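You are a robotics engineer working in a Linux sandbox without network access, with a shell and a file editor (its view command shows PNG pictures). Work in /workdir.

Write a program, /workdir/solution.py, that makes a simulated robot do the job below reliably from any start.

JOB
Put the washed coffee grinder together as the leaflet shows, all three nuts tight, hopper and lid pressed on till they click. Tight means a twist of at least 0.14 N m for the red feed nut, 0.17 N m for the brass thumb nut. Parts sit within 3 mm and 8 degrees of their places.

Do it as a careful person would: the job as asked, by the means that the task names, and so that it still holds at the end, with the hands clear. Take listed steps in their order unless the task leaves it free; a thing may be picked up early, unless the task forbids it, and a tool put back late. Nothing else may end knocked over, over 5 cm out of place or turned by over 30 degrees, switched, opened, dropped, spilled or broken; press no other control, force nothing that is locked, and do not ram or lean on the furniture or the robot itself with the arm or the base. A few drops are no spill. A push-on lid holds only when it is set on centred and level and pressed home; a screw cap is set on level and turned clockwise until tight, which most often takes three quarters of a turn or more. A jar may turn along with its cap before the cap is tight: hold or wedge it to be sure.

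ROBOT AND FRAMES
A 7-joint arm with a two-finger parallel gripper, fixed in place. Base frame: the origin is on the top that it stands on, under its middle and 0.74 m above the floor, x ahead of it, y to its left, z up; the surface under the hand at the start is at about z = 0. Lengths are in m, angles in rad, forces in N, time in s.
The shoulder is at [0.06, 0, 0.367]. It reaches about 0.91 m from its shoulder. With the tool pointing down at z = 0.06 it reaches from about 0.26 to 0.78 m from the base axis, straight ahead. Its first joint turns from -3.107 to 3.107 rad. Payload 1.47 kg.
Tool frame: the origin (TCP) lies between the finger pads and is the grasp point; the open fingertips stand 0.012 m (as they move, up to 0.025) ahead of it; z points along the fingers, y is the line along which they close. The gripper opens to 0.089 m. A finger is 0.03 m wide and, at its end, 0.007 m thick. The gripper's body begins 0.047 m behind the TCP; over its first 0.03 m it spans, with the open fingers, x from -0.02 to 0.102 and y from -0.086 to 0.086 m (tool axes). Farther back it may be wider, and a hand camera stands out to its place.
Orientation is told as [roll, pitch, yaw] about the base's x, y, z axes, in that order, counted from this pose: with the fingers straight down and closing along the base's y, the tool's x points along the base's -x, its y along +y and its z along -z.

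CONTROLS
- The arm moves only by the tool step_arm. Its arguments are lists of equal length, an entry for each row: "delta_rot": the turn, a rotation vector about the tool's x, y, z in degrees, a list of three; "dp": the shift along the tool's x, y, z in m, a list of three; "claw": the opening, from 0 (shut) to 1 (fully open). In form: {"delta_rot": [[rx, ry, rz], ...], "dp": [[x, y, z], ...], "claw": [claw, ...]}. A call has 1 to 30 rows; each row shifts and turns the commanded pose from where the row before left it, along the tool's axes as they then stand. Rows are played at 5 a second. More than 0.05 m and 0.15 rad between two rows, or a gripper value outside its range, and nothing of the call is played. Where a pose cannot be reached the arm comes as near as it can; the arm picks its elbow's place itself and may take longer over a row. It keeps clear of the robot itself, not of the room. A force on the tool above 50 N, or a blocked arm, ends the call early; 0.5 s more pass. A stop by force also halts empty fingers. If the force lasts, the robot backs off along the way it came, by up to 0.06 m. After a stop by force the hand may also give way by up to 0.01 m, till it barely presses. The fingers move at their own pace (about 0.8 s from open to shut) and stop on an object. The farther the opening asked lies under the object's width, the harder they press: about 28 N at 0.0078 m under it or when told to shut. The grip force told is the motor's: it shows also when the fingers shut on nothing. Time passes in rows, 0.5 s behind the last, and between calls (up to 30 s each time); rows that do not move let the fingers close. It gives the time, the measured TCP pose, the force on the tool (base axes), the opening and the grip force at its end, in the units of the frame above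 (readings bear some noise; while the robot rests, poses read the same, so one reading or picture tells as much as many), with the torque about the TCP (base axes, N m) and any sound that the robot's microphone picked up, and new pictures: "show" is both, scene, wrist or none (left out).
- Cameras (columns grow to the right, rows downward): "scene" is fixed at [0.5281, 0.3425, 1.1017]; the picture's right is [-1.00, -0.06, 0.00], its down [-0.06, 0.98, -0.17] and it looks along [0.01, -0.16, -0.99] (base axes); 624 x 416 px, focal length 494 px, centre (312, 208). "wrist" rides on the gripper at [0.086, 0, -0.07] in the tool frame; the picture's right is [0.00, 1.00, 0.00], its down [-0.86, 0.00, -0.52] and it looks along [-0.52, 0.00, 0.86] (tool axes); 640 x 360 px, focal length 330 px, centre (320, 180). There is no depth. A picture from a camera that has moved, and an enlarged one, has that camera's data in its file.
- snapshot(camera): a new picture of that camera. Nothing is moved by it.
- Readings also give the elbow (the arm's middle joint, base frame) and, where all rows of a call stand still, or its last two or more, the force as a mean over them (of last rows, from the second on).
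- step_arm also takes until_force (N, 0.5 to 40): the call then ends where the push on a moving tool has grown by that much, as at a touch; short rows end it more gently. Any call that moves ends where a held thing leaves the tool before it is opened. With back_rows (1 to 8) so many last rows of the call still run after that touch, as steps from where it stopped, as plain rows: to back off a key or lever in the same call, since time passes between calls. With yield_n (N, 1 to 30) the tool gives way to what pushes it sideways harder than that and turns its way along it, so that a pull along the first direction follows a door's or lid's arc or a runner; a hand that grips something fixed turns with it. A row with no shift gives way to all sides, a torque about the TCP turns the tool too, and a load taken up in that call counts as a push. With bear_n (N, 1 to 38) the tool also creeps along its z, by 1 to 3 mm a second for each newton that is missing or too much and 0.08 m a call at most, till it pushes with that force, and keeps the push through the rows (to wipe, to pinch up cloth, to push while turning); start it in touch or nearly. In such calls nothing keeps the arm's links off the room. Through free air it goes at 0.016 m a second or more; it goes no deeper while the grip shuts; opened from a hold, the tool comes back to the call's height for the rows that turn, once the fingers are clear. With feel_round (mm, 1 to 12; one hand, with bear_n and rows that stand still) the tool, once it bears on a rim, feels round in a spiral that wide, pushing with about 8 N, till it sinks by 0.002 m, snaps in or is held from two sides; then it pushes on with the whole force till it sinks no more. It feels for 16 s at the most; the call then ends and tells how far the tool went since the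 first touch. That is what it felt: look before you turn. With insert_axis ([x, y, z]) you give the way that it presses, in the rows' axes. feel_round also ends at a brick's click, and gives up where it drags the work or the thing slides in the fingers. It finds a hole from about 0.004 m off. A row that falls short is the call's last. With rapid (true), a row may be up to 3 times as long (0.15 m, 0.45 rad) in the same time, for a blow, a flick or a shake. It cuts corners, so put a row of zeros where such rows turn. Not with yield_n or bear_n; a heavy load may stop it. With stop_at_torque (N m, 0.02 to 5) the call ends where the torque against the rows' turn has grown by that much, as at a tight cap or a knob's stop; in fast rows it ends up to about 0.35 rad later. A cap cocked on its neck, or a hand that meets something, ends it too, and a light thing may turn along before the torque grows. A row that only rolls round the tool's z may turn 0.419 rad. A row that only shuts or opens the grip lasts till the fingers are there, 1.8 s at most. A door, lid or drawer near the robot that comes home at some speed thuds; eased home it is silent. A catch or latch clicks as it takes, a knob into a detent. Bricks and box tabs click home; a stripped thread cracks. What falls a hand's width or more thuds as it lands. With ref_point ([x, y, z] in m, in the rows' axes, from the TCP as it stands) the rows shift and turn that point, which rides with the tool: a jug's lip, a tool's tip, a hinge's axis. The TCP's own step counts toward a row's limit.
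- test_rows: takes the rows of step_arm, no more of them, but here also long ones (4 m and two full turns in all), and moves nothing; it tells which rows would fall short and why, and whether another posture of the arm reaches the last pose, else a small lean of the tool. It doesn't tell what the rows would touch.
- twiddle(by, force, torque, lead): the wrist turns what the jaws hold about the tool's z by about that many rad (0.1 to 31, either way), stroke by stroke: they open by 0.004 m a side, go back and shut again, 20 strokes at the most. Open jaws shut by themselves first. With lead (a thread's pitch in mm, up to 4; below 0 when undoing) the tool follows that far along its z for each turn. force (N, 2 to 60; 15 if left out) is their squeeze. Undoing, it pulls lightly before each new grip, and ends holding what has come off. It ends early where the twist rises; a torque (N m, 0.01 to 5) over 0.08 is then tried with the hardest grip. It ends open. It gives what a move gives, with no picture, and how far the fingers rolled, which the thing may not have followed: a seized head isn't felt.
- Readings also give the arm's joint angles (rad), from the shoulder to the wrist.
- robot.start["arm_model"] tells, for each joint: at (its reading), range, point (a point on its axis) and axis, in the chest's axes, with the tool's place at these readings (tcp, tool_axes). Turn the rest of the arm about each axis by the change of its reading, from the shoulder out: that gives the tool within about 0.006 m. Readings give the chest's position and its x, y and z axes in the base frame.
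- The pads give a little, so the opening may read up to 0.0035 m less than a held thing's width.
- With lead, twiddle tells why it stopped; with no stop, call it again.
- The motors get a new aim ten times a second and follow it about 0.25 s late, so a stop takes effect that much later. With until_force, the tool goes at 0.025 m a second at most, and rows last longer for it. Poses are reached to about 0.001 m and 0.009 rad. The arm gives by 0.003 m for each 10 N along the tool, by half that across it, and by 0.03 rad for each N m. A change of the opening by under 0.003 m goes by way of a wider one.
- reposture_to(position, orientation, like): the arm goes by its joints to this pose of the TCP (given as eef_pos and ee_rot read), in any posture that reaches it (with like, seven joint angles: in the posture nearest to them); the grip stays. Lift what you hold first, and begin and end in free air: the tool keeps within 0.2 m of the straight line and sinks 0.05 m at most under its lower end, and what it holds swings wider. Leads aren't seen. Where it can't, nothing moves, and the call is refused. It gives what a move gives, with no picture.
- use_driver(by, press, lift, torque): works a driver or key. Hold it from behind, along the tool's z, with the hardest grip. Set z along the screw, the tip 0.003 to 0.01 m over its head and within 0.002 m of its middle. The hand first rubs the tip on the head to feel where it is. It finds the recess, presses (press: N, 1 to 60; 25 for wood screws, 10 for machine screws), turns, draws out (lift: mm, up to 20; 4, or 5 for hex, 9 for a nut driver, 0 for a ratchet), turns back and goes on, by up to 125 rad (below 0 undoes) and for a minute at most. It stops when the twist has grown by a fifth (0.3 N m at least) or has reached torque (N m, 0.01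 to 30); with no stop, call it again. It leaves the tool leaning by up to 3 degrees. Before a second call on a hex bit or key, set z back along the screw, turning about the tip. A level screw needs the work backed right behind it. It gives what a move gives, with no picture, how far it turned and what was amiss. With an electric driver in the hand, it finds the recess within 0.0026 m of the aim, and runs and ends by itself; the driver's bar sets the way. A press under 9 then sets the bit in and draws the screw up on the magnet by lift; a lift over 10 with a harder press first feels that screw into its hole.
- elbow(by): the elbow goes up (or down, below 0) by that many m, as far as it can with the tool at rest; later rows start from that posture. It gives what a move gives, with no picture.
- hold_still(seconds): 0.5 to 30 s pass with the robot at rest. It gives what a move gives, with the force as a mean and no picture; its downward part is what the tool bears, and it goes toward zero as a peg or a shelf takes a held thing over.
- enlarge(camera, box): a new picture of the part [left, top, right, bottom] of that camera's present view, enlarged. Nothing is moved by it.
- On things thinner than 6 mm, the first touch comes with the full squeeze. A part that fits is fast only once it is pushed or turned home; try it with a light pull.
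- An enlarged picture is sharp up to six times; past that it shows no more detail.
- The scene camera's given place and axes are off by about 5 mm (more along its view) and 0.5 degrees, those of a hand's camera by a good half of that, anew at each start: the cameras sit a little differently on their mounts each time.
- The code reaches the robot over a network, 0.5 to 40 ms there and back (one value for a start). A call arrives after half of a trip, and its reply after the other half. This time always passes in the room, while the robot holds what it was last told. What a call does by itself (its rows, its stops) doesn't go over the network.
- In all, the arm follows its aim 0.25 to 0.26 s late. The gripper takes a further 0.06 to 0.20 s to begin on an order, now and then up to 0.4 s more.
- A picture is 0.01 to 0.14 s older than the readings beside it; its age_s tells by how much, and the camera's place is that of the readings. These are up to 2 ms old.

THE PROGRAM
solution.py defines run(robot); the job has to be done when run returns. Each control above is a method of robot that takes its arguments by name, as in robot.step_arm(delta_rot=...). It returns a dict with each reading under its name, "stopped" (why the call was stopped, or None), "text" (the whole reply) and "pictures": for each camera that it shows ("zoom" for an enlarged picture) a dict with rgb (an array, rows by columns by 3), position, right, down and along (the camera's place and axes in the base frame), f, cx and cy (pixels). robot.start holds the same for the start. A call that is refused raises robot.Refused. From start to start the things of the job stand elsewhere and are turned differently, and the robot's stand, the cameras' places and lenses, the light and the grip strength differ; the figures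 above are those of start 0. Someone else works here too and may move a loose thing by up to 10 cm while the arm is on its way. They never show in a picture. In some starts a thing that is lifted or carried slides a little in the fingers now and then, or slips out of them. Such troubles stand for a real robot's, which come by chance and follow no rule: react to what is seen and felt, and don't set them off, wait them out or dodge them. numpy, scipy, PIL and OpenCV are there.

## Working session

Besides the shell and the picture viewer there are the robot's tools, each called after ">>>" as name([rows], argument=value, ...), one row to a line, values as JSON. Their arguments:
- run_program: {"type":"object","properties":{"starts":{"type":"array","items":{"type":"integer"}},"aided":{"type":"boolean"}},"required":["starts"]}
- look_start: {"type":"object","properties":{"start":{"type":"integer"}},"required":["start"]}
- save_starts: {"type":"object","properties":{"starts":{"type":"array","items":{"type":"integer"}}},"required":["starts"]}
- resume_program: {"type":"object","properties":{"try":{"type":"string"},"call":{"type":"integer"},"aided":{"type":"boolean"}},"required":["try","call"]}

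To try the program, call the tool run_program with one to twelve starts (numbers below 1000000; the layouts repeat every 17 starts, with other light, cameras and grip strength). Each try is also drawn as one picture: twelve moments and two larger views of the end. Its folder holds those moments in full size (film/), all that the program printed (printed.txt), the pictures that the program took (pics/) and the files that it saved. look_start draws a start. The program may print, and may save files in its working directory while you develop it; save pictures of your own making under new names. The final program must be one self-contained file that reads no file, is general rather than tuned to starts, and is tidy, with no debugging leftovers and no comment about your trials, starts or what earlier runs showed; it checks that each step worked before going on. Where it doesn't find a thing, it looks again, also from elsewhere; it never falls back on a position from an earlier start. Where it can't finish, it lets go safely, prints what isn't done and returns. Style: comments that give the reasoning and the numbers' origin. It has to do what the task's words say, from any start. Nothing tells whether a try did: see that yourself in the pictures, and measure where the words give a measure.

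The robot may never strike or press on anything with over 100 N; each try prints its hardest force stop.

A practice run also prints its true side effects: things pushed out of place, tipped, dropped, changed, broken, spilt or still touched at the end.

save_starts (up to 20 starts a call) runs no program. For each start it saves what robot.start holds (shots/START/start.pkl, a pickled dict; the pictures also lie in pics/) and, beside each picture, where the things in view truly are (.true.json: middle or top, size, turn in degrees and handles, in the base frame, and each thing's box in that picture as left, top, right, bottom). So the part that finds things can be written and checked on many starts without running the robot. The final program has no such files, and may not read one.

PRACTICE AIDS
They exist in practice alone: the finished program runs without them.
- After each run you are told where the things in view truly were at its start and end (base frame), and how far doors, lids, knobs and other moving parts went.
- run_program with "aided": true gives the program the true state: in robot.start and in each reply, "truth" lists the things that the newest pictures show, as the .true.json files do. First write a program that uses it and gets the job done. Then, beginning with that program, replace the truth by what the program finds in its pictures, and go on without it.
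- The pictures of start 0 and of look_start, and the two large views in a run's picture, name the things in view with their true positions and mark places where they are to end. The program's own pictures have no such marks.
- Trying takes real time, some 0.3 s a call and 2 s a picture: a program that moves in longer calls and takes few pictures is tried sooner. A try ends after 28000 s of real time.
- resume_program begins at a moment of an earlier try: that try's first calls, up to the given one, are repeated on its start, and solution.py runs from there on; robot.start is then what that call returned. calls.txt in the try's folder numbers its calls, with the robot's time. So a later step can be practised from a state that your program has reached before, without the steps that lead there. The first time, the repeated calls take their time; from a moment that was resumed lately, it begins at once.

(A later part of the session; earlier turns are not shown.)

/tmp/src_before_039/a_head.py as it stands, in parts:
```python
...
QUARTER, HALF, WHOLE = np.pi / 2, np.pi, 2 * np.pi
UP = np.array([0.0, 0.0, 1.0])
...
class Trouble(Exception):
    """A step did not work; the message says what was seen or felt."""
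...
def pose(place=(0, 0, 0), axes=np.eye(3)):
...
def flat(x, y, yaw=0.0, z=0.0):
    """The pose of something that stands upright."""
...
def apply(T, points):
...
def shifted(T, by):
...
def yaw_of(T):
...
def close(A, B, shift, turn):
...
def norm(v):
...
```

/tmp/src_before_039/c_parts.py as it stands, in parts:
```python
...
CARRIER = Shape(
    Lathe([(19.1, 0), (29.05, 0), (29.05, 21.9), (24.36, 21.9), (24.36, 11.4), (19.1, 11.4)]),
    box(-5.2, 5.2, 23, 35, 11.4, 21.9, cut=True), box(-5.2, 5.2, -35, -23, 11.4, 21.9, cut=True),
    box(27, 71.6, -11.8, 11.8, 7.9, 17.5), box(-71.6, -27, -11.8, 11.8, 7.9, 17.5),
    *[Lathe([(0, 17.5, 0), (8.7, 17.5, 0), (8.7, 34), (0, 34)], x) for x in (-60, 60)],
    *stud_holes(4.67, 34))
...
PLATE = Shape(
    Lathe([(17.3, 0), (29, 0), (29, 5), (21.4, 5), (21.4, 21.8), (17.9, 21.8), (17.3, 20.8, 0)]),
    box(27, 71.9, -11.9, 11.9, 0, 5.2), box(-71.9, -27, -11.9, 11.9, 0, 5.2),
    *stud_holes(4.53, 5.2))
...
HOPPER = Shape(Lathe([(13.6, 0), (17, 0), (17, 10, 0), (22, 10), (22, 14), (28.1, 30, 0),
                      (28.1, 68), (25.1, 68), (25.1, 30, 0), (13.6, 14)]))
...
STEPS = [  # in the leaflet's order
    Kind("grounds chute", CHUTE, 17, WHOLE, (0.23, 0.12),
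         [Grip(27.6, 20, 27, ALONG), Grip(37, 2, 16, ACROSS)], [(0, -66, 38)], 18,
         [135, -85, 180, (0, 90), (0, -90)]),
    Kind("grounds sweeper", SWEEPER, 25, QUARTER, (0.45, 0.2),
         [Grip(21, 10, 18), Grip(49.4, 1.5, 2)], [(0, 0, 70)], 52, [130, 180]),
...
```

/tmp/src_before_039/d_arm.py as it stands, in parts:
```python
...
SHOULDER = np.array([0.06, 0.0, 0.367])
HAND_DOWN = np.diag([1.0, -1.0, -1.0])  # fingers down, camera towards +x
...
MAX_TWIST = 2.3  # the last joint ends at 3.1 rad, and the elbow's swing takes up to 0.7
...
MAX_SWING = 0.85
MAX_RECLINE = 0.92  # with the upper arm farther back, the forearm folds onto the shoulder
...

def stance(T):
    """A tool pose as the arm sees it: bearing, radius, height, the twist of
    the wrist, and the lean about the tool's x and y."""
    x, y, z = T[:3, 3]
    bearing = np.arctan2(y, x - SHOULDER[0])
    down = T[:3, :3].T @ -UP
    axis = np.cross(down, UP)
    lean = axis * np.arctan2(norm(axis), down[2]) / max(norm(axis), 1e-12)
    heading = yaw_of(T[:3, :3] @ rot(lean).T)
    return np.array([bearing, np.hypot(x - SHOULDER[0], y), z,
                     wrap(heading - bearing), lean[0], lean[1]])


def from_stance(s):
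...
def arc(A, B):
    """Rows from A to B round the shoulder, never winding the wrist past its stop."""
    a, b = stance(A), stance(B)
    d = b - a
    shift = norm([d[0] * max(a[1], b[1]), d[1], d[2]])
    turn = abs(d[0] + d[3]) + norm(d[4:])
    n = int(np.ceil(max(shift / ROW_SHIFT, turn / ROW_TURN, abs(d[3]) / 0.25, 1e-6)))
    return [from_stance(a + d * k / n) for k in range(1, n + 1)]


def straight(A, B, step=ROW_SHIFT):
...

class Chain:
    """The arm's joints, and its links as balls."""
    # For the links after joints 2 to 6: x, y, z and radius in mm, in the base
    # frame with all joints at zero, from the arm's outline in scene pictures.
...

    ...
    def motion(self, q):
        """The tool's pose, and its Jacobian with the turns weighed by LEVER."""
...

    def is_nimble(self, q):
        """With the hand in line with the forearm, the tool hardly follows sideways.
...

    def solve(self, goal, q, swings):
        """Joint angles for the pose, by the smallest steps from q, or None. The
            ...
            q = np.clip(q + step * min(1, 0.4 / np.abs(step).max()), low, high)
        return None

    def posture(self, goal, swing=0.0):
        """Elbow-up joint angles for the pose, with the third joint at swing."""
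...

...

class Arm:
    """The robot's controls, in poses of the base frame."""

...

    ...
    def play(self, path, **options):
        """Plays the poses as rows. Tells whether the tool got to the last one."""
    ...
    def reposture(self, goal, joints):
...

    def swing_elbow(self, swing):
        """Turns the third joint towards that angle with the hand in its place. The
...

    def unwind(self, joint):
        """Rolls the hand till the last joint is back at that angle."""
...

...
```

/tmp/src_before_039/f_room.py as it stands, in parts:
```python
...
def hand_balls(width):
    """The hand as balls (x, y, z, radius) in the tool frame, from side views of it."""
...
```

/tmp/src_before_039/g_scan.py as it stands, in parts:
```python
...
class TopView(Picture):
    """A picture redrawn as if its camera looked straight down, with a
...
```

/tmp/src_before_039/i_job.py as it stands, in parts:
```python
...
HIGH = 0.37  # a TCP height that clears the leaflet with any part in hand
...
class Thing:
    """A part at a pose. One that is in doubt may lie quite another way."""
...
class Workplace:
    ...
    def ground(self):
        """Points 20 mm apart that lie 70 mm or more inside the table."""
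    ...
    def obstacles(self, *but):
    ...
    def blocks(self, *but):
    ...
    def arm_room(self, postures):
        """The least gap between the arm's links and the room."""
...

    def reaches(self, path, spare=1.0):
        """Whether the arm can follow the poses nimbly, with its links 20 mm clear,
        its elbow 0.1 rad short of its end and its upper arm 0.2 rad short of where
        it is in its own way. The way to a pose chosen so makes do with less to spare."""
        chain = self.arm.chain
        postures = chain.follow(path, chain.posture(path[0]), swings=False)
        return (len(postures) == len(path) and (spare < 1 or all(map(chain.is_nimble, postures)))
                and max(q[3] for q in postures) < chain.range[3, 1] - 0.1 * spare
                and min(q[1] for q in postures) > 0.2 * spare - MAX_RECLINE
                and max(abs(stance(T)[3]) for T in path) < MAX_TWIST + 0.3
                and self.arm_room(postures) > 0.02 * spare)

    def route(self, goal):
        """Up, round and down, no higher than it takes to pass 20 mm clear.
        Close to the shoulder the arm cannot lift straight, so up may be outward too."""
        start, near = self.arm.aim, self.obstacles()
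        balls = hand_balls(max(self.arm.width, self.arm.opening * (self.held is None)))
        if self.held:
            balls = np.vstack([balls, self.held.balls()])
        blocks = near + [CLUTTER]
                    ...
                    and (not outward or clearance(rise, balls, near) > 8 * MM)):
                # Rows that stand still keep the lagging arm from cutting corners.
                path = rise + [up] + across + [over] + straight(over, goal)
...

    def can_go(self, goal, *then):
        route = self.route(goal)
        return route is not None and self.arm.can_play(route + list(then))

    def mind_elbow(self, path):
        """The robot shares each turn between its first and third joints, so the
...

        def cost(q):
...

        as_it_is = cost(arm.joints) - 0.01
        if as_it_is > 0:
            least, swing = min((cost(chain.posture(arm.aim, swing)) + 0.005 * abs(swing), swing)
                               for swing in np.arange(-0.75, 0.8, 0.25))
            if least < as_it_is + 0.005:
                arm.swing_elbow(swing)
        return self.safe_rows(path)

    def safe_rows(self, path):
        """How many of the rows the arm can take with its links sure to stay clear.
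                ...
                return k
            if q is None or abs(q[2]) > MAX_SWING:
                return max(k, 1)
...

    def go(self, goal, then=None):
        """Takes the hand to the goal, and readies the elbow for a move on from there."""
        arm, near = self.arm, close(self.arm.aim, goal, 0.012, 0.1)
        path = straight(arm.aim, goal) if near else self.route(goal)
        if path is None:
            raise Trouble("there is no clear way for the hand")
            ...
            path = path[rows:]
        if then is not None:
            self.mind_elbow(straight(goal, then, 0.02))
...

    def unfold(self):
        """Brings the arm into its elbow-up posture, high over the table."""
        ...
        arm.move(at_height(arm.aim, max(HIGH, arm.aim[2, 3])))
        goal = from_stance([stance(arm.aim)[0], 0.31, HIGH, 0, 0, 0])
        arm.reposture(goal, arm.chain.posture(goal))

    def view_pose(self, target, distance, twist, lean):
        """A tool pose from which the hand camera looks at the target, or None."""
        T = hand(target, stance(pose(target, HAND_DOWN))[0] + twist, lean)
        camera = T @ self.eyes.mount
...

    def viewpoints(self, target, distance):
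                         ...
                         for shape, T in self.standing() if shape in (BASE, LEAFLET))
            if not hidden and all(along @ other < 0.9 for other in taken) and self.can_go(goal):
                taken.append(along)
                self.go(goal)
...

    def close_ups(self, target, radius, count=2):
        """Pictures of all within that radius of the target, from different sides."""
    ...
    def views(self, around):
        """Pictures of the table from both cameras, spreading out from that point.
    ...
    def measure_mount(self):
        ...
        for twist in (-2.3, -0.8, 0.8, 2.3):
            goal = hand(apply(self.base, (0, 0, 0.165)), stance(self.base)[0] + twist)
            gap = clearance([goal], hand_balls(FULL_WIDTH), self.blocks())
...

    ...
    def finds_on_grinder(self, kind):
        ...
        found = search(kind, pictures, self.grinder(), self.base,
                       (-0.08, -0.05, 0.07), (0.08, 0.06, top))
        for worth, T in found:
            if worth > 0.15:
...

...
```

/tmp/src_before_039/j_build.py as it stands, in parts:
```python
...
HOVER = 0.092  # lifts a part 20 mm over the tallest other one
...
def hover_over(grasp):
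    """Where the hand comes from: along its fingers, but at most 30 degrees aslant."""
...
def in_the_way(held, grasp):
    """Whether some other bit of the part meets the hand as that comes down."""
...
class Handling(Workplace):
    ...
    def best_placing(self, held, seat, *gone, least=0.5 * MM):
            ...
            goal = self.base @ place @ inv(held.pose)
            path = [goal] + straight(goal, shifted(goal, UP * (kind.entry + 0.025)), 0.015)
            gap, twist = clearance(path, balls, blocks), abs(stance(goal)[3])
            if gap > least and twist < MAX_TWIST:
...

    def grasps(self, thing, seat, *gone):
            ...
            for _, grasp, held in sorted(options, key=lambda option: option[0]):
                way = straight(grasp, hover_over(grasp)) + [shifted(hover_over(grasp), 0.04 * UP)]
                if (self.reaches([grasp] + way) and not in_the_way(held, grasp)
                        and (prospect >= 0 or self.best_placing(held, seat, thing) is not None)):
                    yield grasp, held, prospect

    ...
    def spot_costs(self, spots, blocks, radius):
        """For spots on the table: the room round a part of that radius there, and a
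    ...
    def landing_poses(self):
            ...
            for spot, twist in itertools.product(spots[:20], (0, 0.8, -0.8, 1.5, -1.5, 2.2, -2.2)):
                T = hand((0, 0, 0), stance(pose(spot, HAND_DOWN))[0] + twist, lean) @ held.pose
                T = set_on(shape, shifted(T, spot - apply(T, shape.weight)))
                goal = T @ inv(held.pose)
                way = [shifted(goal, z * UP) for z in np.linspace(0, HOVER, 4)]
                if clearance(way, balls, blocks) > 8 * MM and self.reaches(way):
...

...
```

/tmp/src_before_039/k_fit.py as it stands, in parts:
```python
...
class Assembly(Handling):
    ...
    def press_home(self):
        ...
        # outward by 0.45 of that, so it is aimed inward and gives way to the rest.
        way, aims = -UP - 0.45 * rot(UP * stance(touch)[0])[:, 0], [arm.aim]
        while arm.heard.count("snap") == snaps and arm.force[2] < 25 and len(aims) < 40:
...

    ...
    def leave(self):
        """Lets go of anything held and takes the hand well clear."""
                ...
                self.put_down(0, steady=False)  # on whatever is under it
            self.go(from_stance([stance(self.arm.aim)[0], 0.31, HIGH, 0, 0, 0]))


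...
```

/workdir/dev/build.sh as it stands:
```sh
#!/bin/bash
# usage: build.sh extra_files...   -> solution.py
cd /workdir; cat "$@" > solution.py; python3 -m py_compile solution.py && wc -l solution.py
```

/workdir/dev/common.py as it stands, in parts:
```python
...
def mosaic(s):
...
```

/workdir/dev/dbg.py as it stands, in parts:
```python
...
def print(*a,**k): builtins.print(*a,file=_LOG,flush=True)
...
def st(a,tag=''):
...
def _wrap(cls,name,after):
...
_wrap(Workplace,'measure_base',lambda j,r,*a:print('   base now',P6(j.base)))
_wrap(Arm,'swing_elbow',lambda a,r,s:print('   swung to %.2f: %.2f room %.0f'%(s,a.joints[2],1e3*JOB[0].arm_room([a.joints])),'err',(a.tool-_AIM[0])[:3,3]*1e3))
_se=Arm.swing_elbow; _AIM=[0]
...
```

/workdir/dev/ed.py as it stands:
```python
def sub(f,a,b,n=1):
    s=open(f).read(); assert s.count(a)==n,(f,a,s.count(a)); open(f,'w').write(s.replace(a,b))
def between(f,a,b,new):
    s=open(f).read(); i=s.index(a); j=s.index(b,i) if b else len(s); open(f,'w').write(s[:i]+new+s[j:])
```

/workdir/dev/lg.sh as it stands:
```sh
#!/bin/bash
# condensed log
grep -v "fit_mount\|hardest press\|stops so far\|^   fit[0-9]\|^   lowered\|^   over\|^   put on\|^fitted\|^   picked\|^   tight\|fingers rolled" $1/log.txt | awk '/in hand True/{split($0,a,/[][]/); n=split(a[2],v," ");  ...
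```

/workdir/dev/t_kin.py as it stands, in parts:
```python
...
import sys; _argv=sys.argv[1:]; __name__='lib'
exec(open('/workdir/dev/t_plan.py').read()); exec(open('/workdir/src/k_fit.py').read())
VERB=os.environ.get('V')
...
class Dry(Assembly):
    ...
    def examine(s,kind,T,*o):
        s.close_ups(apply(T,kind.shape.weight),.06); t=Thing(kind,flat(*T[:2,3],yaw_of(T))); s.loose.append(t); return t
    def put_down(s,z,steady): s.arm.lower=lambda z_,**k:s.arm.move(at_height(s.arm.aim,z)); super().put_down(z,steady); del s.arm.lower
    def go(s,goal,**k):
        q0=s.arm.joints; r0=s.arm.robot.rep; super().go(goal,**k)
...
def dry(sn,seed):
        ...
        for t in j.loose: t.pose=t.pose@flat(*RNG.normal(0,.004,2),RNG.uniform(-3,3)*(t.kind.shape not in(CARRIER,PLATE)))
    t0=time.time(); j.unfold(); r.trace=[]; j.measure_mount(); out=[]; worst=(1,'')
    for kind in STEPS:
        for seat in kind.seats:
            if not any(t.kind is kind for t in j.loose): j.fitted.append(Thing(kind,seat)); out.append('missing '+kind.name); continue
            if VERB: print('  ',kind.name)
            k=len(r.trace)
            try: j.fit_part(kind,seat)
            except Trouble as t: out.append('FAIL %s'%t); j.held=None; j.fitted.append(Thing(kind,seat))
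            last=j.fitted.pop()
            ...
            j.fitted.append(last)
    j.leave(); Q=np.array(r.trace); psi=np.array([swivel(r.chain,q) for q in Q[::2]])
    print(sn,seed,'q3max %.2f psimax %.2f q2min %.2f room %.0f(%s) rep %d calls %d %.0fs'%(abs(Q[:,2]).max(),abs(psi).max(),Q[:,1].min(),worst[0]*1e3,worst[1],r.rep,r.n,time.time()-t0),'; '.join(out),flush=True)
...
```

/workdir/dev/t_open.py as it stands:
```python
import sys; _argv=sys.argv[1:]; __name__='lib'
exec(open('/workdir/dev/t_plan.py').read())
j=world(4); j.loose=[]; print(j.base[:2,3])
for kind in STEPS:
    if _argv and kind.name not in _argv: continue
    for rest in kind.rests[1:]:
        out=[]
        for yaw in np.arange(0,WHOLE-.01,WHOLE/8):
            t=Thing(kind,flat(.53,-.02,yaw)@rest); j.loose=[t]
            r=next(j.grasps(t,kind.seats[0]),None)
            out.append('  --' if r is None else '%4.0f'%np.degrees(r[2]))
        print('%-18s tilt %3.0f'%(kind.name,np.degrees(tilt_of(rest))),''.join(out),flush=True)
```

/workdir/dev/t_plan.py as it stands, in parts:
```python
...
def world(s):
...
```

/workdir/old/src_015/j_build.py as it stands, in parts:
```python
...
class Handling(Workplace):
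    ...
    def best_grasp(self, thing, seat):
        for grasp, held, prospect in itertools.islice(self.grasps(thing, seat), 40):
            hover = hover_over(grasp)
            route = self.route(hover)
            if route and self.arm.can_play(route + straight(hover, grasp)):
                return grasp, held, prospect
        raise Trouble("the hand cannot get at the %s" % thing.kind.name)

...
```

```bash
cd /workdir; export OMP_NUM_THREADS=1; python3 - <<'E'
exec(open('/workdir/dev/ed.py').read())
d='src/d_arm.py'; i='src/i_job.py'; j='src/j_build.py'; k='src/k_fit.py'
sub(d,'''def stance(T):
    """A tool pose as the arm sees it: bearing, radius, height, the twist of
    the wrist, and the lean about the tool's x and y."""
    x, y, z = T[:3, 3]
    bearing = np.arctan2(y, x - SHOULDER[0])
''','''def bearing_of(T):
    return np.arctan2(T[1, 3], T[0, 3] - SHOULDER[0])


def stance(T):
    """A tool pose as the arm sees it: bearing, radius, height, the twist of
    the wrist, and the lean about the tool's x and y."""
    (x, y, z), bearing = T[:3, 3], bearing_of(T)
''')
sub(d,'''    d = b - a
    shift = norm(''','''    d, middle = b - a, (a + b) / 2
    if abs(d[3]) > 1 and norm(middle[4:]) > 0.4:
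        # Leaning, a long roll would sweep the hand through the line of the forearm.
        upright = from_stance(np.r_[middle[:4], 0, 0])
        return arc(A, upright) + arc(upright, B)
    shift = norm(''')
between(d,'    def is_nimble(self, q):','    def solve(self','''    def is_easy(self, q, spare=0.0):
        """Whether the arm moves on from there as reckoned, with that much to spare.
        The wrist must stay bent downward: in line with the forearm it flips over."""
        return (q[1] > 0.2 * spare - MAX_RECLINE and abs(q[2]) < MAX_SWING - 0.25 * spare
                and q[3] < self.range[3, 1] - 0.1 * spare
                and abs(q[4]) < 2 - 0.4 * spare and q[5] > 0.1 + 0.25 * spare)

''')
between(d,'    def posture(self, goal','class Arm:','''    def posture(self, goal):
        """Joint angles for the pose with the elbow straight up, or None."""
        bearing, _, _, twist = stance(goal)[:4]
        return self.solve(goal, np.array([bearing, 0.3, 0, 1.8, 0, 1, -twist]), swings=False)

    def follow(self, path, q, swings, spare=0.0):
        """The joint angles along the poses, as far as they can be followed. With the
        third joint free to swing, they are within 0.03 rad of those that the robot takes."""
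        postures = []
        for T in path:
            if q is None or (q := self.solve(T, q, swings)) is None or not self.is_easy(q, spare):
                break
            postures.append(q)
        return postures

    def swing(self, T, q, angle):
        """Postures that turn the third joint towards that angle with the tool at T. The
        joints move straight from one to the next, so steps of 0.35 rad keep it within 6 mm."""
        postures = []
        for third in np.linspace(q[2], angle, int(abs(angle - q[2]) / 0.35) + 2)[1:]:
            last, q = q, self.solve(T, q + (third - q[2]) * np.r_[-1, 0, 1, 0, 0, 0, 0], False)
            if q is None or np.abs(q - last).max() > 0.8 or q[1] < min(last[1], 0.2 - MAX_RECLINE):
                break
            postures.append(q)
        return postures


''')
between(d,'    def swing_elbow(self','    def unwind(','''    def swing_elbow(self, postures):
        """Goes through the postures with the hand in its place, as far as the robot will."""
        here = self.aim
        with contextlib.suppress(Refusal):
            for joints in postures:
                self.reposture(here, joints)
                if np.abs(joints - self.joints).max() > 0.5:
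                    break

''')
between(i,'    def reaches(self','        balls = hand_balls(max(self.arm.width','''    def reaches(self, path, spare=1.0):
        """Whether the arm can follow the poses with ease, and with its links 20 mm
        clear. The way to a pose chosen so makes do with less to spare."""
        chain = self.arm.chain
        postures = chain.follow(path, chain.posture(path[0]), swings=False, spare=spare)
        return (len(postures) == len(path)
                and max(abs(stance(T)[3]) for T in path) < MAX_TWIST + 0.3
                and self.arm_room(postures) > 0.02 * spare)

    def home(self):
        """A tool pose high over the table and towards its middle."""
        towards = pose(self.table.mean(0)) if len(self.table) else self.arm.aim
        return from_stance([bearing_of(towards), 0.31, HIGH, 0, 0, 0])

    def route(self, start, goal):
        """Up, round and down, no higher than it takes to pass 20 mm clear.
        Close to the shoulder the arm cannot lift straight, so up may be outward too."""
        near = self.obstacles()
''')
sub(i,'route = self.route(goal)','route = self.route(self.arm.aim, goal)')
between(i,'        as_it_is = cost(arm.joints)','        return self.safe_rows(path)','''        as_it_is = cost(arm.joints) - 0.01
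        if as_it_is > 0:
            swings = (chain.swing(arm.aim, arm.joints, k / 4) for k in range(-3, 4))
            options = [(cost(way[-1]) + 0.005 * abs(way[-1][2]), way) for way in swings if way]
            arm.swing_elbow(min([(as_it_is + 0.005, [])] + options, key=lambda one: one[0])[1])
''')
sub(i,'if q is None or abs(q[2]) > MAX_SWING:','if q is None or not self.arm.chain.is_easy(q):')
sub(i,'''        path = straight(arm.aim, goal) if near else self.route(goal)
''','''        if not near and not arm.chain.is_easy(arm.joints, spare=-1):
            self.unfold()
        path = straight(arm.aim, goal) if near else self.route(arm.aim, goal)
''')
between(i,'        goal = from_stance([stance(arm.aim)[0], 0.31','\n    def view_pose','''        arm.reposture(self.home(), arm.chain.posture(self.home()))
''')
sub(i,'stance(pose(target, HAND_DOWN))[0]','bearing_of(pose(target))')
sub(i,'stance(self.base)[0]','bearing_of(self.base)')
sub(i,'''            if not hidden and all(along @ other < 0.9 for other in taken) and self.can_go(goal):
''','''            # Beside the stand there are corners that are easier to enter than to leave.
            if (not hidden and all(along @ other < 0.9 for other in taken)
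                    and self.route(goal, self.home()) and self.can_go(goal)):
''')
sub(i,'''                       (-0.08, -0.05, 0.07), (0.08, 0.06, top))
''','''                       (-0.08, -0.05, 0.07), (0.08, 0.06, top)) if pictures else []
''')
sub(j,'stance(pose(spot, HAND_DOWN))[0]','bearing_of(pose(spot))')
sub(k,'stance(self.base)[0]','bearing_of(self.base)',3)
sub(k,'stance(touch)[0]','bearing_of(touch)')
sub(k,'self.go(from_stance([stance(self.arm.aim)[0], 0.31, HIGH, 0, 0, 0]))','self.go(self.home())')
g='dev/dbg.py'
sub(g,"""_wrap(Arm,'swing_elbow',lambda a,r,s:print('   swung to %.2f: %.2f room %.0f'%(s,""","""_wrap(Workplace,'unfold',lambda j,r:len(j.table) and st(j.arm,'UNFOLDED'))
_wrap(Arm,'swing_elbow',lambda a,r,s:s and print('   swung to %.2f: %.2f room %.0f'%(s[-1][2],""")
sub('dev/t_kin.py',"Q=np.array(r.trace); psi","Q=np.array(r.trace); out.append('q5 %.1f q6 %.1f'%(abs(Q[:,4]).max(),Q[:,5].min())); psi")
E
dev/build.sh src/*.py; (python3 dev/t_kin.py 1 0 1 2 3 4 5 6 7 8 > /tmp/k1.txt 2>&1 &) ; python3 dev/t_kin.py 1 9 10 11 12 13 14 15 16 > /tmp/k2.txt 2>&1; sleep 30; cat /tmp/k1.txt /tmp/k2.txt
```

```text
2452 solution.py
Still running in the background as job /tmp/bash_jobs.1000/794a1588961d (pid 11176).
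```

```bash
cat /tmp/k1.txt /tmp/k2.txt; ps aux | grep t_kin | head
```

```text
0 1 q3max 0.78 psimax 0.45 q2min -0.71 room 41(grounds chute) rep 25 calls 215 77s q5 1.1 q6 0.3
1 1 q3max 0.63 psimax 0.40 q2min -0.63 room 55(orange scale ring) rep 12 calls 226 68s q5 1.4 q6 0.2
9 1 q3max 0.81 psimax 0.36 q2min -0.73 room 42(orange scale ring) rep 26 calls 223 75s q5 0.6 q6 0.4
10 1 q3max 0.81 psimax 0.63 q2min -0.58 room 60(grounds chute) rep 30 calls 226 87s q5 1.5 q6 0.3
agent    11205  0.0  0.0   4320  2652 ?        S    06:09   0:00 grep t_kin
```

```bash
pkill -f t_kin; cd /workdir; export OMP_NUM_THREADS=1; cat > /tmp/p.py <<'E'
import faulthandler,sys; faulthandler.dump_traceback_later(70,exit=True)
sys.argv=['x','1','2']; exec(open('/workdir/dev/t_kin.py').read())
E
V=1 python3 /tmp/p.py 2>&1 | tail -30
```

```text
Timeout (0:01:10)!
Thread 0x00007f6e99963780 (most recent call first):
  File "<string>", line 16 in distance
  File "<string>", line 90 in clearance
  File "<string>", line 65 in room_for
  File "<string>", line 138 in grasps
  File "<string>", line 149 in best_grasp
  File "<string>", line 184 in approach
  File "<string>", line 422 in fetch
  File "<string>", line 191 in put_on
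  File "<string>", line 262 in fit_part
  File "<string>", line 67 in dry
  File "<string>", line 74 in <module>
  File "/tmp/p.py", line 2 in <module>
```

```bash
cd /workdir; export OMP_NUM_THREADS=1; V=1 python3 -u /tmp/p.py 2>&1 | grep -v File | tail -30
```

```text
    go [-0.771  0.397  0.348  0.001  0.     0.3  ] [-0.837 -0.579  0.     2.441] -> [-0.8   -0.476  0.027  2.529] psi -0.01 rep 0
    go [-0.771  0.384  0.269  0.001  0.     0.35 ] [-0.8   -0.476  0.027  2.529] -> [-0.796 -0.426  0.028  2.761] psi -0.01 rep 0
    go [-0.73   0.378  0.19   2.059  0.     0.   ] [-0.796 -0.426  0.028  2.761] -> [-0.374 -0.071 -0.358  2.558] psi 0.03 rep 0
    go [-0.811  0.377  0.19  -2.06   0.     0.   ] [-0.374 -0.071 -0.358  2.558] -> [-0.68  -0.07  -0.131  2.562] psi 0.01 rep 0
    go [-0.771  0.386  0.165 -2.3    0.     0.   ] [-0.68  -0.07  -0.131  2.562] -> [-0.665  0.026 -0.105  2.548] psi -0.00 rep 0
    go [-0.771  0.386  0.165 -0.8    0.     0.   ] [-0.665  0.026 -0.105  2.548] -> [-0.691  0.026 -0.078  2.546] psi -0.00 rep 0
    go [-0.771  0.386  0.165  0.8    0.     0.   ] [-0.691  0.026 -0.078  2.546] -> [-0.579  0.026 -0.19   2.546] psi -0.00 rep 0
    go [-0.771  0.386  0.165  2.3    0.     0.   ] [-0.579  0.026 -0.19   2.546] -> [-0.607  0.026 -0.163  2.546] psi -0.00 rep 0
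   grounds chute
    go [ 0.186  0.28   0.14  -0.542  0.    -0.3  ] [-0.607  0.026 -0.163  2.546] -> [-0.25  -0.041  0.36   2.685] psi -0.01 rep 0
    go [-0.277  0.538  0.14   2.208  0.    -0.3  ] [-0.263 -0.042  0.373  2.685] -> [-0.543  0.462  0.329  2.08 ] psi 0.14 rep 0
    go [-0.272  0.536  0.137 -0.939  0.     0.   ] [-0.547  0.462  0.333  2.079] -> [-0.228  0.49  -0.047  1.971] psi -0.02 rep 0
    go [-0.586  0.548  0.137  0.     0.     0.035] [-0.227  0.49  -0.048  1.972] -> [-0.558  0.503 -0.03   1.957] psi -0.01 rep 0
    go [-0.586  0.549  0.137 -0.     0.     0.   ] [-0.557  0.502 -0.03   1.959] -> [-0.558  0.524 -0.03   1.913] psi -0.01 rep 0
    go [-0.49   0.472  0.137  1.498 -0.     0.035] [-0.557  0.524 -0.031  1.913] -> [-0.718  0.331  0.215  2.239] psi 0.07 rep 0
    go [-0.486  0.472  0.137  1.495  0.     0.   ] [-0.725  0.33   0.223  2.241] -> [-0.691  0.332  0.201  2.237] psi 0.07 rep 0
Timeout (0:01:10)!
Thread 0x00007fb8b3f06780 (most recent call first):
  <invalid frame>
```

```bash
cd /workdir; export OMP_NUM_THREADS=1; python3 - <<'E'
import sys,glob; sys.argv=['x']; __name__='lib'
exec(open('/workdir/dev/t_plan.py').read())
j=world(0); ch=j.arm.chain
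for z in (.025,.06,.12):
  for lean in (0,-.3,.3):
    out=[]
    for r in (.15,.2,.25,.3,.35,.4,.5,.6,.7):
        q=ch.posture(from_stance([0,r,z,0,0,lean]))
        out.append('   --    ' if q is None else '%5.2f/%3.0f'%(q[5],1e3*np.linalg.svd(ch.motion(q)[1],compute_uv=False)[-1]))
    print(z,'%4.1f'%lean,' '.join(out))
E
```

```text
0.025  0.0    --     -0.31/ 74 -0.16/ 64 -0.04/ 65  0.06/ 74  0.17/ 88  0.38/120  0.62/105  0.98/ 46
0.025 -0.3  0.13/ 70  0.25/ 84  0.35/101  0.45/118  0.55/135  0.65/130  0.87/109  1.18/ 67    --    
0.025  0.3    --        --     -0.85/ 76 -0.66/ 88 -0.50/ 84 -0.37/ 80 -0.14/ 83  0.09/102  0.36/ 98
0.06  0.0    --        --      0.00/ 29  0.09/ 46  0.17/ 65  0.26/ 83  0.45/120  0.67/105  1.01/ 51
0.06 -0.3  0.33/ 70  0.40/ 89  0.48/106  0.55/122  0.64/137  0.73/131  0.93/110  1.22/ 69    --    
0.06  0.3    --        --        --     -0.51/ 70 -0.38/ 64 -0.27/ 62 -0.06/ 73  0.15/ 98  0.40/100
0.12  0.0    --        --      0.34/ 82  0.35/ 72  0.38/ 78  0.44/ 90  0.58/123  0.78/105  1.09/ 53
0.12 -0.3  0.73/ 95  0.69/132  0.71/138  0.75/142  0.80/139  0.87/132  1.05/111  1.31/ 71    --    
0.12  0.3    --        --        --     -0.17/ 18 -0.12/ 10 -0.06/ 24  0.08/ 59  0.26/ 95  0.49/100
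```

```bash
cd /workdir; export OMP_NUM_THREADS=1; python3 - <<'E'
exec(open('/workdir/dev/ed.py').read())
d='src/d_arm.py'; i='src/i_job.py'; j='src/j_build.py'; k='src/k_fit.py'
between(d,'    def is_easy(self','    def solve(self','''    def is_easy(self, q, spare=0.0):
        """Whether the shoulder and the elbow are that far short of getting stuck."""
        return (q[1] > 0.2 * spare - MAX_RECLINE and abs(q[2]) < MAX_SWING
                and q[3] < self.range[3, 1] - 0.1 * spare)

    def is_nimble(self, q):
        """With the hand in line with the forearm, the tool may hardly follow sideways.
        Elsewhere a radian of the joints moves it by 50 mm or more, whichever way."""
        return np.linalg.svd(self.motion(q)[1], compute_uv=False)[-1] > 0.028

''')
sub(d,'''class Chain:
''','''def is_bent(q):
    """Whether the wrist is bent downward. If not, it may flip over as the hand turns."""
    return q[5] > 0.15 and abs(q[4]) < 1.45


def is_tangled(q):
    """Whether the wrist has flipped over, or the elbow has got far aside."""
    return (q[5] < 0 and abs(q[4]) > QUARTER) or abs(q[2]) > MAX_SWING + 0.35


class Chain:
''')
between(i,'    def reaches(self','    def home(self','''    def reaches(self, path, spare=1.0):
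        """The postures in which the arm follows the poses with ease and with its links
        20 mm clear, or None. The way to a pose chosen so makes do with less to spare."""
        chain = self.arm.chain
        postures = chain.follow(path, chain.posture(path[0]), swings=False, spare=spare)
        if (len(postures) == len(path) and (spare < 1 or all(map(chain.is_nimble, postures)))
                and max(abs(stance(T)[3]) for T in path) < MAX_TWIST + 0.3
                and self.arm_room(postures) > 0.02 * spare):
            return postures
        return None

''')
between(i,'                # Rows that stand still keep','        return None\n\n    def can_go','''                down = straight(over, goal)
                onward = self.reaches([up] + across + down, spare=0.4)
                if (onward and all(map(is_bent, onward[:len(across) + 1]))
                        and self.reaches(rise[::-1], spare=0.4)):
                    # Rows that stand still keep the lagging arm from cutting corners.
                    return rise + [up] + across + [over] + down
''')
sub(i,'if q is None or not self.arm.chain.is_easy(q):','if q is None or is_tangled(q) or not self.arm.chain.is_easy(q):')
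between(i,'    def go(self, goal','        if then is not None:','''    def drive(self, path):
        if not self.arm.play(straight(self.arm.aim, path[0]) + path[1:]):
            raise Trouble("the hand did not get there: %s" % (self.arm.stopped or "it fell short"))

    def travel(self, goal):
        """Follows a route to the goal, unless the arm gets tangled; tells whether it did."""
        path = self.route(self.arm.aim, goal)
        while not is_tangled(self.arm.joints):
            if path is None:
                raise Trouble("there is no clear way for the hand")
            if not path:
                return True
            rows = self.mind_elbow(path)
            if not rows:
                raise Trouble("the arm has no room to go on")
            self.drive(path[:rows])
            path = path[rows:]
        return False

    def go(self, goal, then=None):
        """Takes the hand to the goal, and readies the elbow for a move on from there."""
        arm = self.arm
        if close(arm.aim, goal, 0.012, 0.1):
            self.drive([goal])
        elif not self.travel(goal):
            self.unfold()
            if not self.travel(goal):
                raise Trouble("the arm gets tangled on the way")
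''')
sub(j,'''            path = [goal] + straight(goal, shifted(goal, UP * (kind.entry + 0.025)), 0.015)
''','''            over = shifted(goal, UP * (kind.entry + 0.025))
            path = [over] + straight(over, goal, 0.015)
''')
sub(j,'''                way = straight(grasp, hover_over(grasp)) + [shifted(hover_over(grasp), 0.04 * UP)]
                if (self.reaches([grasp] + way) and not in_the_way(held, grasp)
''','''                hover = hover_over(grasp)
                way = [shifted(hover, 0.04 * UP), hover] + straight(hover, grasp)
                if (self.reaches(way) and not in_the_way(held, grasp)
''')
sub(j,'np.linspace(0, HOVER, 4)','np.linspace(HOVER, 0, 4)')
E
dev/build.sh src/*.py; (timeout 500 python3 dev/t_kin.py 1 0 1 2 3 4 5 6 7 8 > /tmp/k1.txt 2>&1 &) ; timeout 500 python3 dev/t_kin.py 1 9 10 11 12 13 14 15 16 > /tmp/k2.txt 2>&1; sleep 20; cat /tmp/k1.txt /tmp/k2.txt
```

```text
2484 solution.py
0 1 q3max 0.82 psimax 0.56 q2min -0.73 room 73(grounds chute) rep 28 calls 202 31s q5 1.3 q6 0.0
1 1 q3max 0.50 psimax 0.31 q2min -0.60 room 68(spacer sleeve) rep 7 calls 226 39s q5 0.9 q6 -0.1
2 1 q3max 0.75 psimax 0.33 q2min -0.58 room 49(grounds chute) rep 12 calls 220 38s q5 0.7 q6 -0.0
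3 1 q3max 0.70 psimax 0.39 q2min -0.65 room 56(brass thumb nut) rep 15 calls 209 35s q5 1.7 q6 -0.0
4 1 q3max 0.85 psimax 0.66 q2min -0.85 room 46(red feed nut) rep 26 calls 203 25s q5 0.8 q6 -0.1
5 1 q3max 0.71 psimax 0.34 q2min -0.60 room 75(spacer sleeve) rep 6 calls 207 35s q5 1.8 q6 -0.1
Traceback (most recent call last):
  File "/workdir/dev/t_kin.py", line 74, in <module>
    for sn in map(int,_argv[1:]): dry(sn,int(_argv[0]))
                                  ~~~^^^^^^^^^^^^^^^^^^
  File "/workdir/dev/t_kin.py", line 67, in dry
    try: j.fit_part(kind,seat)
         ~~~~~~~~~~^^^^^^^^^^^
  File "<string>", line 262, in fit_part
  File "<string>", line 191, in put_on
  File "<string>", line 415, in fetch
  File "/workdir/dev/t_kin.py", line 57, in <lambda>
    w=world(sn); r=Fake(w.arm.robot.start); j=Dry(r); j.eyes.hand_view=lambda *a:None; j.look_for=lambda k:1/0
                                                                                                           ~^~
ZeroDivisionError: division by zero
9 1 q3max 0.86 psimax 0.35 q2min -0.73 room 43(orange scale ring) rep 18 calls 223 29s q5 0.9 q6 0.1
10 1 q3max 0.81 psimax 0.46 q2min -0.66 room 78(ring burr) rep 21 calls 212 45s q5 1.6 q6 -0.2
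11 1 q3max 0.57 psimax 0.43 q2min -0.58 room 35(grounds chute) rep 18 calls 224 46s q5 1.6 q6 -0.9
12 1 q3max 0.61 psimax 0.35 q2min -0.68 room 71(orange scale ring) rep 6 calls 206 41s q5 1.6 q6 -0.1
13 1 q3max 0.74 psimax 0.48 q2min -0.58 room 70(red feed nut) rep 14 calls 230 53s q5 1.5 q6 -0.1
14 1 q3max 0.57 psimax 0.45 q2min -0.69 room 106(ring burr) rep 11 calls 210 25s q5 1.5 q6 -0.1
15 1 q3max 0.58 psimax 0.35 q2min -0.66 room 68(red feed nut) rep 3 calls 201 22s q5 0.5 q6 -0.1
16 1 q3max 0.52 psimax 0.35 q2min -0.64 room 63(ring burr) rep 9 calls 212 25s q5 0.9 q6 0.1
```

```bash
cd /workdir; export OMP_NUM_THREADS=1; python3 - <<'E'
exec(open('/workdir/dev/ed.py').read())
t='dev/t_kin.py'
sub(t,"    def go(s,goal,**k):","""    def unfold(s):
        if s.arm.robot.rep: print('   UNFOLD',s.arm.joints,stance(s.arm.aim),[f.function for f in __import__("inspect").stack()[2:6]])
        n=len(s.arm.robot.trace); super().unfold()
    def go(s,goal,**k):""")
sub(t,"    t0=time.time(); j.unfold()","""    for kind in STEPS:
        if [t.kind for t in j.loose].count(kind)==1 and len(kind.seats)==2: j.fitted.append(Thing(kind,kind.seats[1])) if 0 else j.loose.append(Thing(kind,flat(*j.ground()[j.spot_costs(j.ground(),j.blocks(),.02)[1].argmin()][:2])))
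    if os.environ.get('FALL'):
        for t in j.loose:
            if RNG.random()<.5 and len(t.kind.rests)>1 and t.kind.shape not in (CARRIER,PLATE,HOPPER):
                r_=t.kind.rests[1+RNG.integers(len(t.kind.rests)-1)]; t.pose=flat(*t.pose[:2,3],RNG.uniform(-3,3))@shifted(r_,-apply(r_,t.kind.shape.weight)*[1,1,0]); t.measured=True
    t0=time.time(); j.unfold()""")
sub(t,"    j.leave();","""    if os.environ.get('FALL'):
        j.eyes.scene_view=lambda:None
        try: out.append('views %d'%sum(1 for _ in j.views(j.ground()[RNG.integers(len(j.ground()))])))
        except Trouble as t: out.append('VIEWS %s'%t)
    j.leave();""")
sub(t,"s.close_ups(apply(T,kind.shape.weight),.06); t=Thing(kind,flat(*T[:2,3],yaw_of(T))); s.loose","s.close_ups(apply(T,kind.shape.weight),.06); t=Thing(kind,flat(*T[:2,3],yaw_of(T))); t.measured=True; s.loose")
E
(FALL=1 timeout 560 python3 -u dev/t_kin.py 2 6 7 8 0 2 > /tmp/k1.txt 2>&1 &) ; FALL=1 timeout 560 python3 -u dev/t_kin.py 2 11 3 4 9 14 > /tmp/k2.txt 2>&1; sleep 5; cut -c1-250 /tmp/k1.txt /tmp/k2.txt
```

```text
   SHORT [-0.593  0.631 -0.031  2.373]
6 2 q3max 0.83 psimax 0.53 q2min -0.89 room 22(spacer sleeve) rep 50 calls 283 66s views 16; q5 2.6 q6 0.0
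   SHORT [-1.462  0.826  0.218  2.081]
7 2 q3max 0.84 psimax 0.74 q2min -0.87 room 31(grinder lid) rep 38 calls 276 40s views 26; q5 1.2 q6 -0.1
8 2 q3max 0.77 psimax 0.42 q2min -0.75 room 55(grinder lid) rep 34 calls 269 38s views 24; q5 1.4 q6 -0.8
0 2 q3max 0.85 psimax 0.71 q2min -0.77 room 52(orange scale ring) rep 44 calls 264 42s views 26; q5 1.6 q6 -0.1
2 2 q3max 0.80 psimax 0.58 q2min -0.81 room 31(brass thumb nut) rep 26 calls 321 46s views 26; q5 1.7 q6 -0.0
11 2 q3max 0.83 psimax 0.58 q2min -0.69 room 54(spacer sleeve) rep 50 calls 284 97s views 22; q5 2.0 q6 -0.1
3 2 q3max 0.83 psimax 0.58 q2min -0.90 room 58(grounds chute) rep 42 calls 256 41s views 22; q5 1.7 q6 -0.2
4 2 q3max 0.84 psimax 0.68 q2min -0.91 room 51(throat plate) rep 78 calls 314 49s views 22; q5 2.6 q6 -0.1
9 2 q3max 0.83 psimax 0.76 q2min -0.89 room 54(spacer sleeve) rep 45 calls 305 40s views 26; q5 2.0 q6 0.0
14 2 q3max 0.84 psimax 0.69 q2min -0.82 room 26(ring burr) rep 56 calls 327 63s views 24; q5 1.5 q6 -0.6
```

```bash
cd /workdir; export OMP_NUM_THREADS=1; cat > /tmp/m.py <<'E'
import sys,resource,tracemalloc; sys.argv=['x']; __name__='lib'
exec(open('/workdir/dev/t_plan.py').read())
for s in (13,4):
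    P,W=mosaic(s)
    for p in (P,W[0]):
        tracemalloc.start(); t0=time.time(); V=TopView(p); c,pk=tracemalloc.get_traced_memory(); print(V.size,'kept %.0f peak %.0f MB %.1fs'%(c/1e6,pk/1e6,time.time()-t0), V.valid.sum(), V.bare.sum(), V.edge_maps.sum()); tracemalloc.stop(); del V
print(resource.getrusage(0).ru_maxrss/1e3)
E
python3 /tmp/m.py; free -m
```

```text
[1356 1372] kept 84 peak 220 MB 1.5s 1299870 571034 21296115
[925 828] kept 35 peak 89 MB 0.4s 650493 227570 13056210
[1232 1414] kept 78 peak 206 MB 1.2s 1185421 499717 24560650
[999 999] kept 45 peak 116 MB 0.5s 695669 236870 10710918
402.468
               total        used        free      shared  buff/cache   available
Mem:            3987         387        3378          13         479        3600
Swap:              0           0           0
```

```bash
cd /workdir; dev/lg.sh runs/038_start1 190 | grep -v "rows 1 of\|swung\|None" | head -14; echo; grep -n -B6 -A3 "left the tool" runs/038_start9/log.txt | grep -v "fit[0-9]" | cut -c1-200 | tail -24; echo; echo "all real slips:"; for d in runs/03[0-6]_*; do grep -h "left the tool" $d/log.txt | cut -c1-60 | sed "s|^|$d |"; done
```

```text
   survey t14 wall 41 #15 p [379.  -31.9 207.4] err [-0.26  1.08 -0.09] w 88.5 F [ 0.6 -0.2 -0.3] tw 0.0 lean 0.3 q7 -0.0
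   base [ 416.48 -281.24   -0.  ] r[   0.     -0.   -140.04] parts 14
   calibrated t64 wall 102 #50 p [ 409.6 -288.   165.1] err [ 0.97 -0.09  0.1 ] w 88.5 F [ 0.1 -0.2  0.3] tw 2.3 lean 0.0 q7 -2.2
   base [ 408.65 -287.9     0.  ] r[   0.     -0.   -139.82] mount [-1.17 -1.06  2.32] r[0.12 0.54 0.12] [ 7.83  6.66 -0.  ]
   wall [(135.1, 0.368)] leaflet 0.90 [ 390.94 -692.17    0.  ] r[ -0.    -0.   134.12]
     > t96.9 z 181.6 w 24.9 stopped in row 13: the held thing left the tool; the commanded pose is now the measured one {'heard': 'thud, thud'}
grounds chute: it has slipped out of the fingers
   recover t97 wall 124 #77 p [ 267.2 -226.4  181.6] err [0. 0. 0.] w 24.9 F [-1.4 -1.6 -0.1] tw 0.1 lean -0.4 q7 -0.0
     > t98.2 z 181.1 w 24.9  {'heard': 'thud'}
   REFUSED reposture_to [-1.55 -0.69 -0.03  2.52  0.21  1.51 -2.28] [-1.2423631509375905, -0.7256137936869396, -0.26549999999999996, 2.5216488739643355, 0.08213843816852627, 1.48351350798494
   search ['0.22 [17. 38. 89.] t21', '0.22 [-18. -46.  82.] t22', '0.22 [16. 37. 97.] t77', '0.21 [-33. -44.  89.] t29']
grounds chute: the grounds chute is nowhere to be seen
   recover t289 wall 424 #261 p [ 421.2 -211.8  209.8] err [-0.27  0.16  1.15] w 88.9 F [ 0.1 -0.9 -0.2] tw 1.4 lean 0.0 q7 -1.4
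   REFUSED reposture_to [-1.55 -0.69 -0.04  2.51  0.21  1.51 -2.28] [-1.239701941232031, -0.726104745804585, -0.26749999999999996, 2.521678650868924, 0.08093573845029954, 1.4833700507113892,

44-fitted: grounds sweeper
49-   picked cone burr t200 wall 207 #155 p [ 602.  -379.9  120.7] err [0.77 0.33 2.56] w 30.3 F [ 0.6  1.1 -0.5] tw 0.1 lean 0.0 q7 -0.1
50:     > t202.9 z 194.0 w 18.9 stopped in row 11: the held thing left the tool; the commanded pose is now the measured one {'heard': 'thud'}
51-cone burr: it has slipped out of the fingers
52-   recover t203 wall 209 #156 p [ 456.1 -201.6  194. ] err [0. 0. 0.] w 18.9 F [-0.1  0.3 -0.2] tw -0.4 lean 0.0 q7 0.3
--
225-   rows 1 of 13 [ 1.44  1.24 -1.28  2.23  0.69  0.6   1.14] room 196
226-   swung to 0.00: -0.02 room 198 err [-0.04  0.07 -0.01]
227-   picked brass thumb nut t1051 wall 889 #686 p [562.5 -47.4 116.5] err [ 0.03 -0.71 -0.71] w 24.5 F [-0.1 -0.1 -1. ] tw -2.3 lean 1.1 q7 2.6
230-   in hand True moved [-1.97  0.09  2.09] r[0.02 0.92 0.03]
231:     > t1057.8 z 131.3 w 13.2 stopped in row 23: the held thing left the tool; the commanded pose is now the measured one {'heard': 'thud'}
232-brass thumb nut: it has slipped out of the fingers
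233-   recover t1058 wall 899 #690 p [569.9 -52.5 131.3] err [0. 0. 0.] w 13.2 F [-0.9  0.7 -0.8] tw -0.7 lean 0.1 q7 1.0
234-     > t1059.1 z 131.2 w 13.2  {'heard': 'thud, thud, thud, thud'}

all real slips:
runs/030_start101      > t85.7 z 199.7 w 15.9 stopped in row 7: the held thing
runs/030_start101      > t588.9 z 120.5 w 45.2 stopped in row 1: the held thin
runs/030_start101      > t767.0 z 119.8 w 12.2 stopped in row 5: the held thin
runs/030_start104      > t204.8 z 182.2 w 9.5 stopped in row 14: the held thin
runs/030_start104      > t839.8 z 122.0 w 12.6 stopped in row 1: the held thin
runs/030_start106      > t83.7 z 136.8 w 15.8 stopped in row 1: the held thing
runs/030_start106      > t652.3 z 128.9 w 32.3 stopped in row 3: the held thin
runs/031_start103      > t231.4 z 122.5 w 10.1 stopped in row 5: the held thin
runs/031_start112      > t531.7 z 182.6 w 6.0 stopped in row 10: the held thin
runs/031_start201      > t93.0 z 138.2 w 15.3 the held thing left the tool; th
runs/031_start202      > t624.9 z 130.5 w 33.3 stopped in row 1: the held thin
runs/034_start103      > t80.3 z 130.9 w 15.0 stopped in row 6: the held thing
runs/035_start103      > t90.0 z 79.2 w 15.3 stopped in row 18: the held thing
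runs/035_start103      > t1182.9 z 213.9 w 12.4 stopped in row 4: the held thi
runs/035_start115      > t461.2 z 197.3 w 9.1 stopped in row 4: the held thing
runs/035_start115      > t1293.1 z 202.2 w 12.7 stopped in row 4: the held thi
runs/036_start203      > t123.6 z 127.2 w 8.5 stopped in row 2: the held thing
runs/036_start203      > t694.1 z 192.6 w 30.9 stopped in row 11: the held thi
runs/036_start213      > t85.5 z 212.3 w 15.7 stopped in row 11: the held thin
runs/036_start213      > t237.6 z 118.5 w 18.9 stopped in row 5: the held thingrep: runs/032_start108/log.txt: No such file or directory
grep: runs/033_start103/log.txt: No such file or directory
```

```bash
cd /workdir; export OMP_NUM_THREADS=1; (timeout 500 python3 -u dev/t_regrasp.py 0 2 4 10 13 > /tmp/r.txt 2>&1 &); timeout 500 python3 -u dev/t_open.py > /tmp/o.txt 2>&1; sleep 20; cat /tmp/r.txt /tmp/o.txt; dev/build.sh src/*.py dev/dbg.py
```

```text
0 8s 
2 8s 
4 8s 
10 8s 
13 8s 
[ 0.338 -0.092]
grounds chute      tilt 135    0   0   0   0   0   0 138   0
grounds chute      tilt  85    0   0   0   0   0   0   0   0
grounds chute      tilt 180   86  86  92  86  86  86  86  86
grounds chute      tilt  90    0   0   0   0  92   0   0   0
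grounds chute      tilt  90   92   0   0   0   0   0   0   0
grounds sweeper    tilt 130    0   0   0   0   0   0   0   0
grounds sweeper    tilt 180  132 132 132 132 132 132 132 132
cone burr          tilt 118    0   0   0   0   0   0 120   0
cone burr          tilt 180  120 120 120 120 120 120 120 120
cone burr          tilt  90    0   0   0   0   0   0   0   0
red feed nut       tilt  90    0   0   0   0   0   0   0   0
spacer sleeve      tilt  90    0   0   0   0   0   0   0   0
burr carrier       tilt 149    0   0   0   0   0   0   0   0
burr carrier       tilt 180    0   0   0   0   0   0   0   0
burr carrier       tilt  90   --  --  --  --  --  --  --  --
ring burr          tilt 180   92  92  92  92  92  92  92  92
ring burr          tilt  90    0   0   0   0   0   0   0   0
throat plate       tilt 180    0   0   0   0   0   0   0   0
throat plate       tilt 114   --  --  --  --  --  --  --  --
brass thumb nut    tilt 180   92  92  92  92  92  92  92  92
brass thumb nut    tilt  90    0   0   0   0   0   0  52   0
brass thumb nut    tilt  51    0   0   0   0   0   0   0   0
orange scale ring  tilt  90    0   0   0   0   0   0   0   0
bean hopper        tilt  73    0   0   0   0   0   0   0   0
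bean hopper        tilt  90    0   0   0   0   0   0   0   0
bean hopper        tilt 180   74  74  86  74  74  74  86  74
grinder lid        tilt 145    0   0   0   0   0   0   0   0
grinder lid        tilt 180    0   0   0   0   0   0   0   0
2634 solution.py
```

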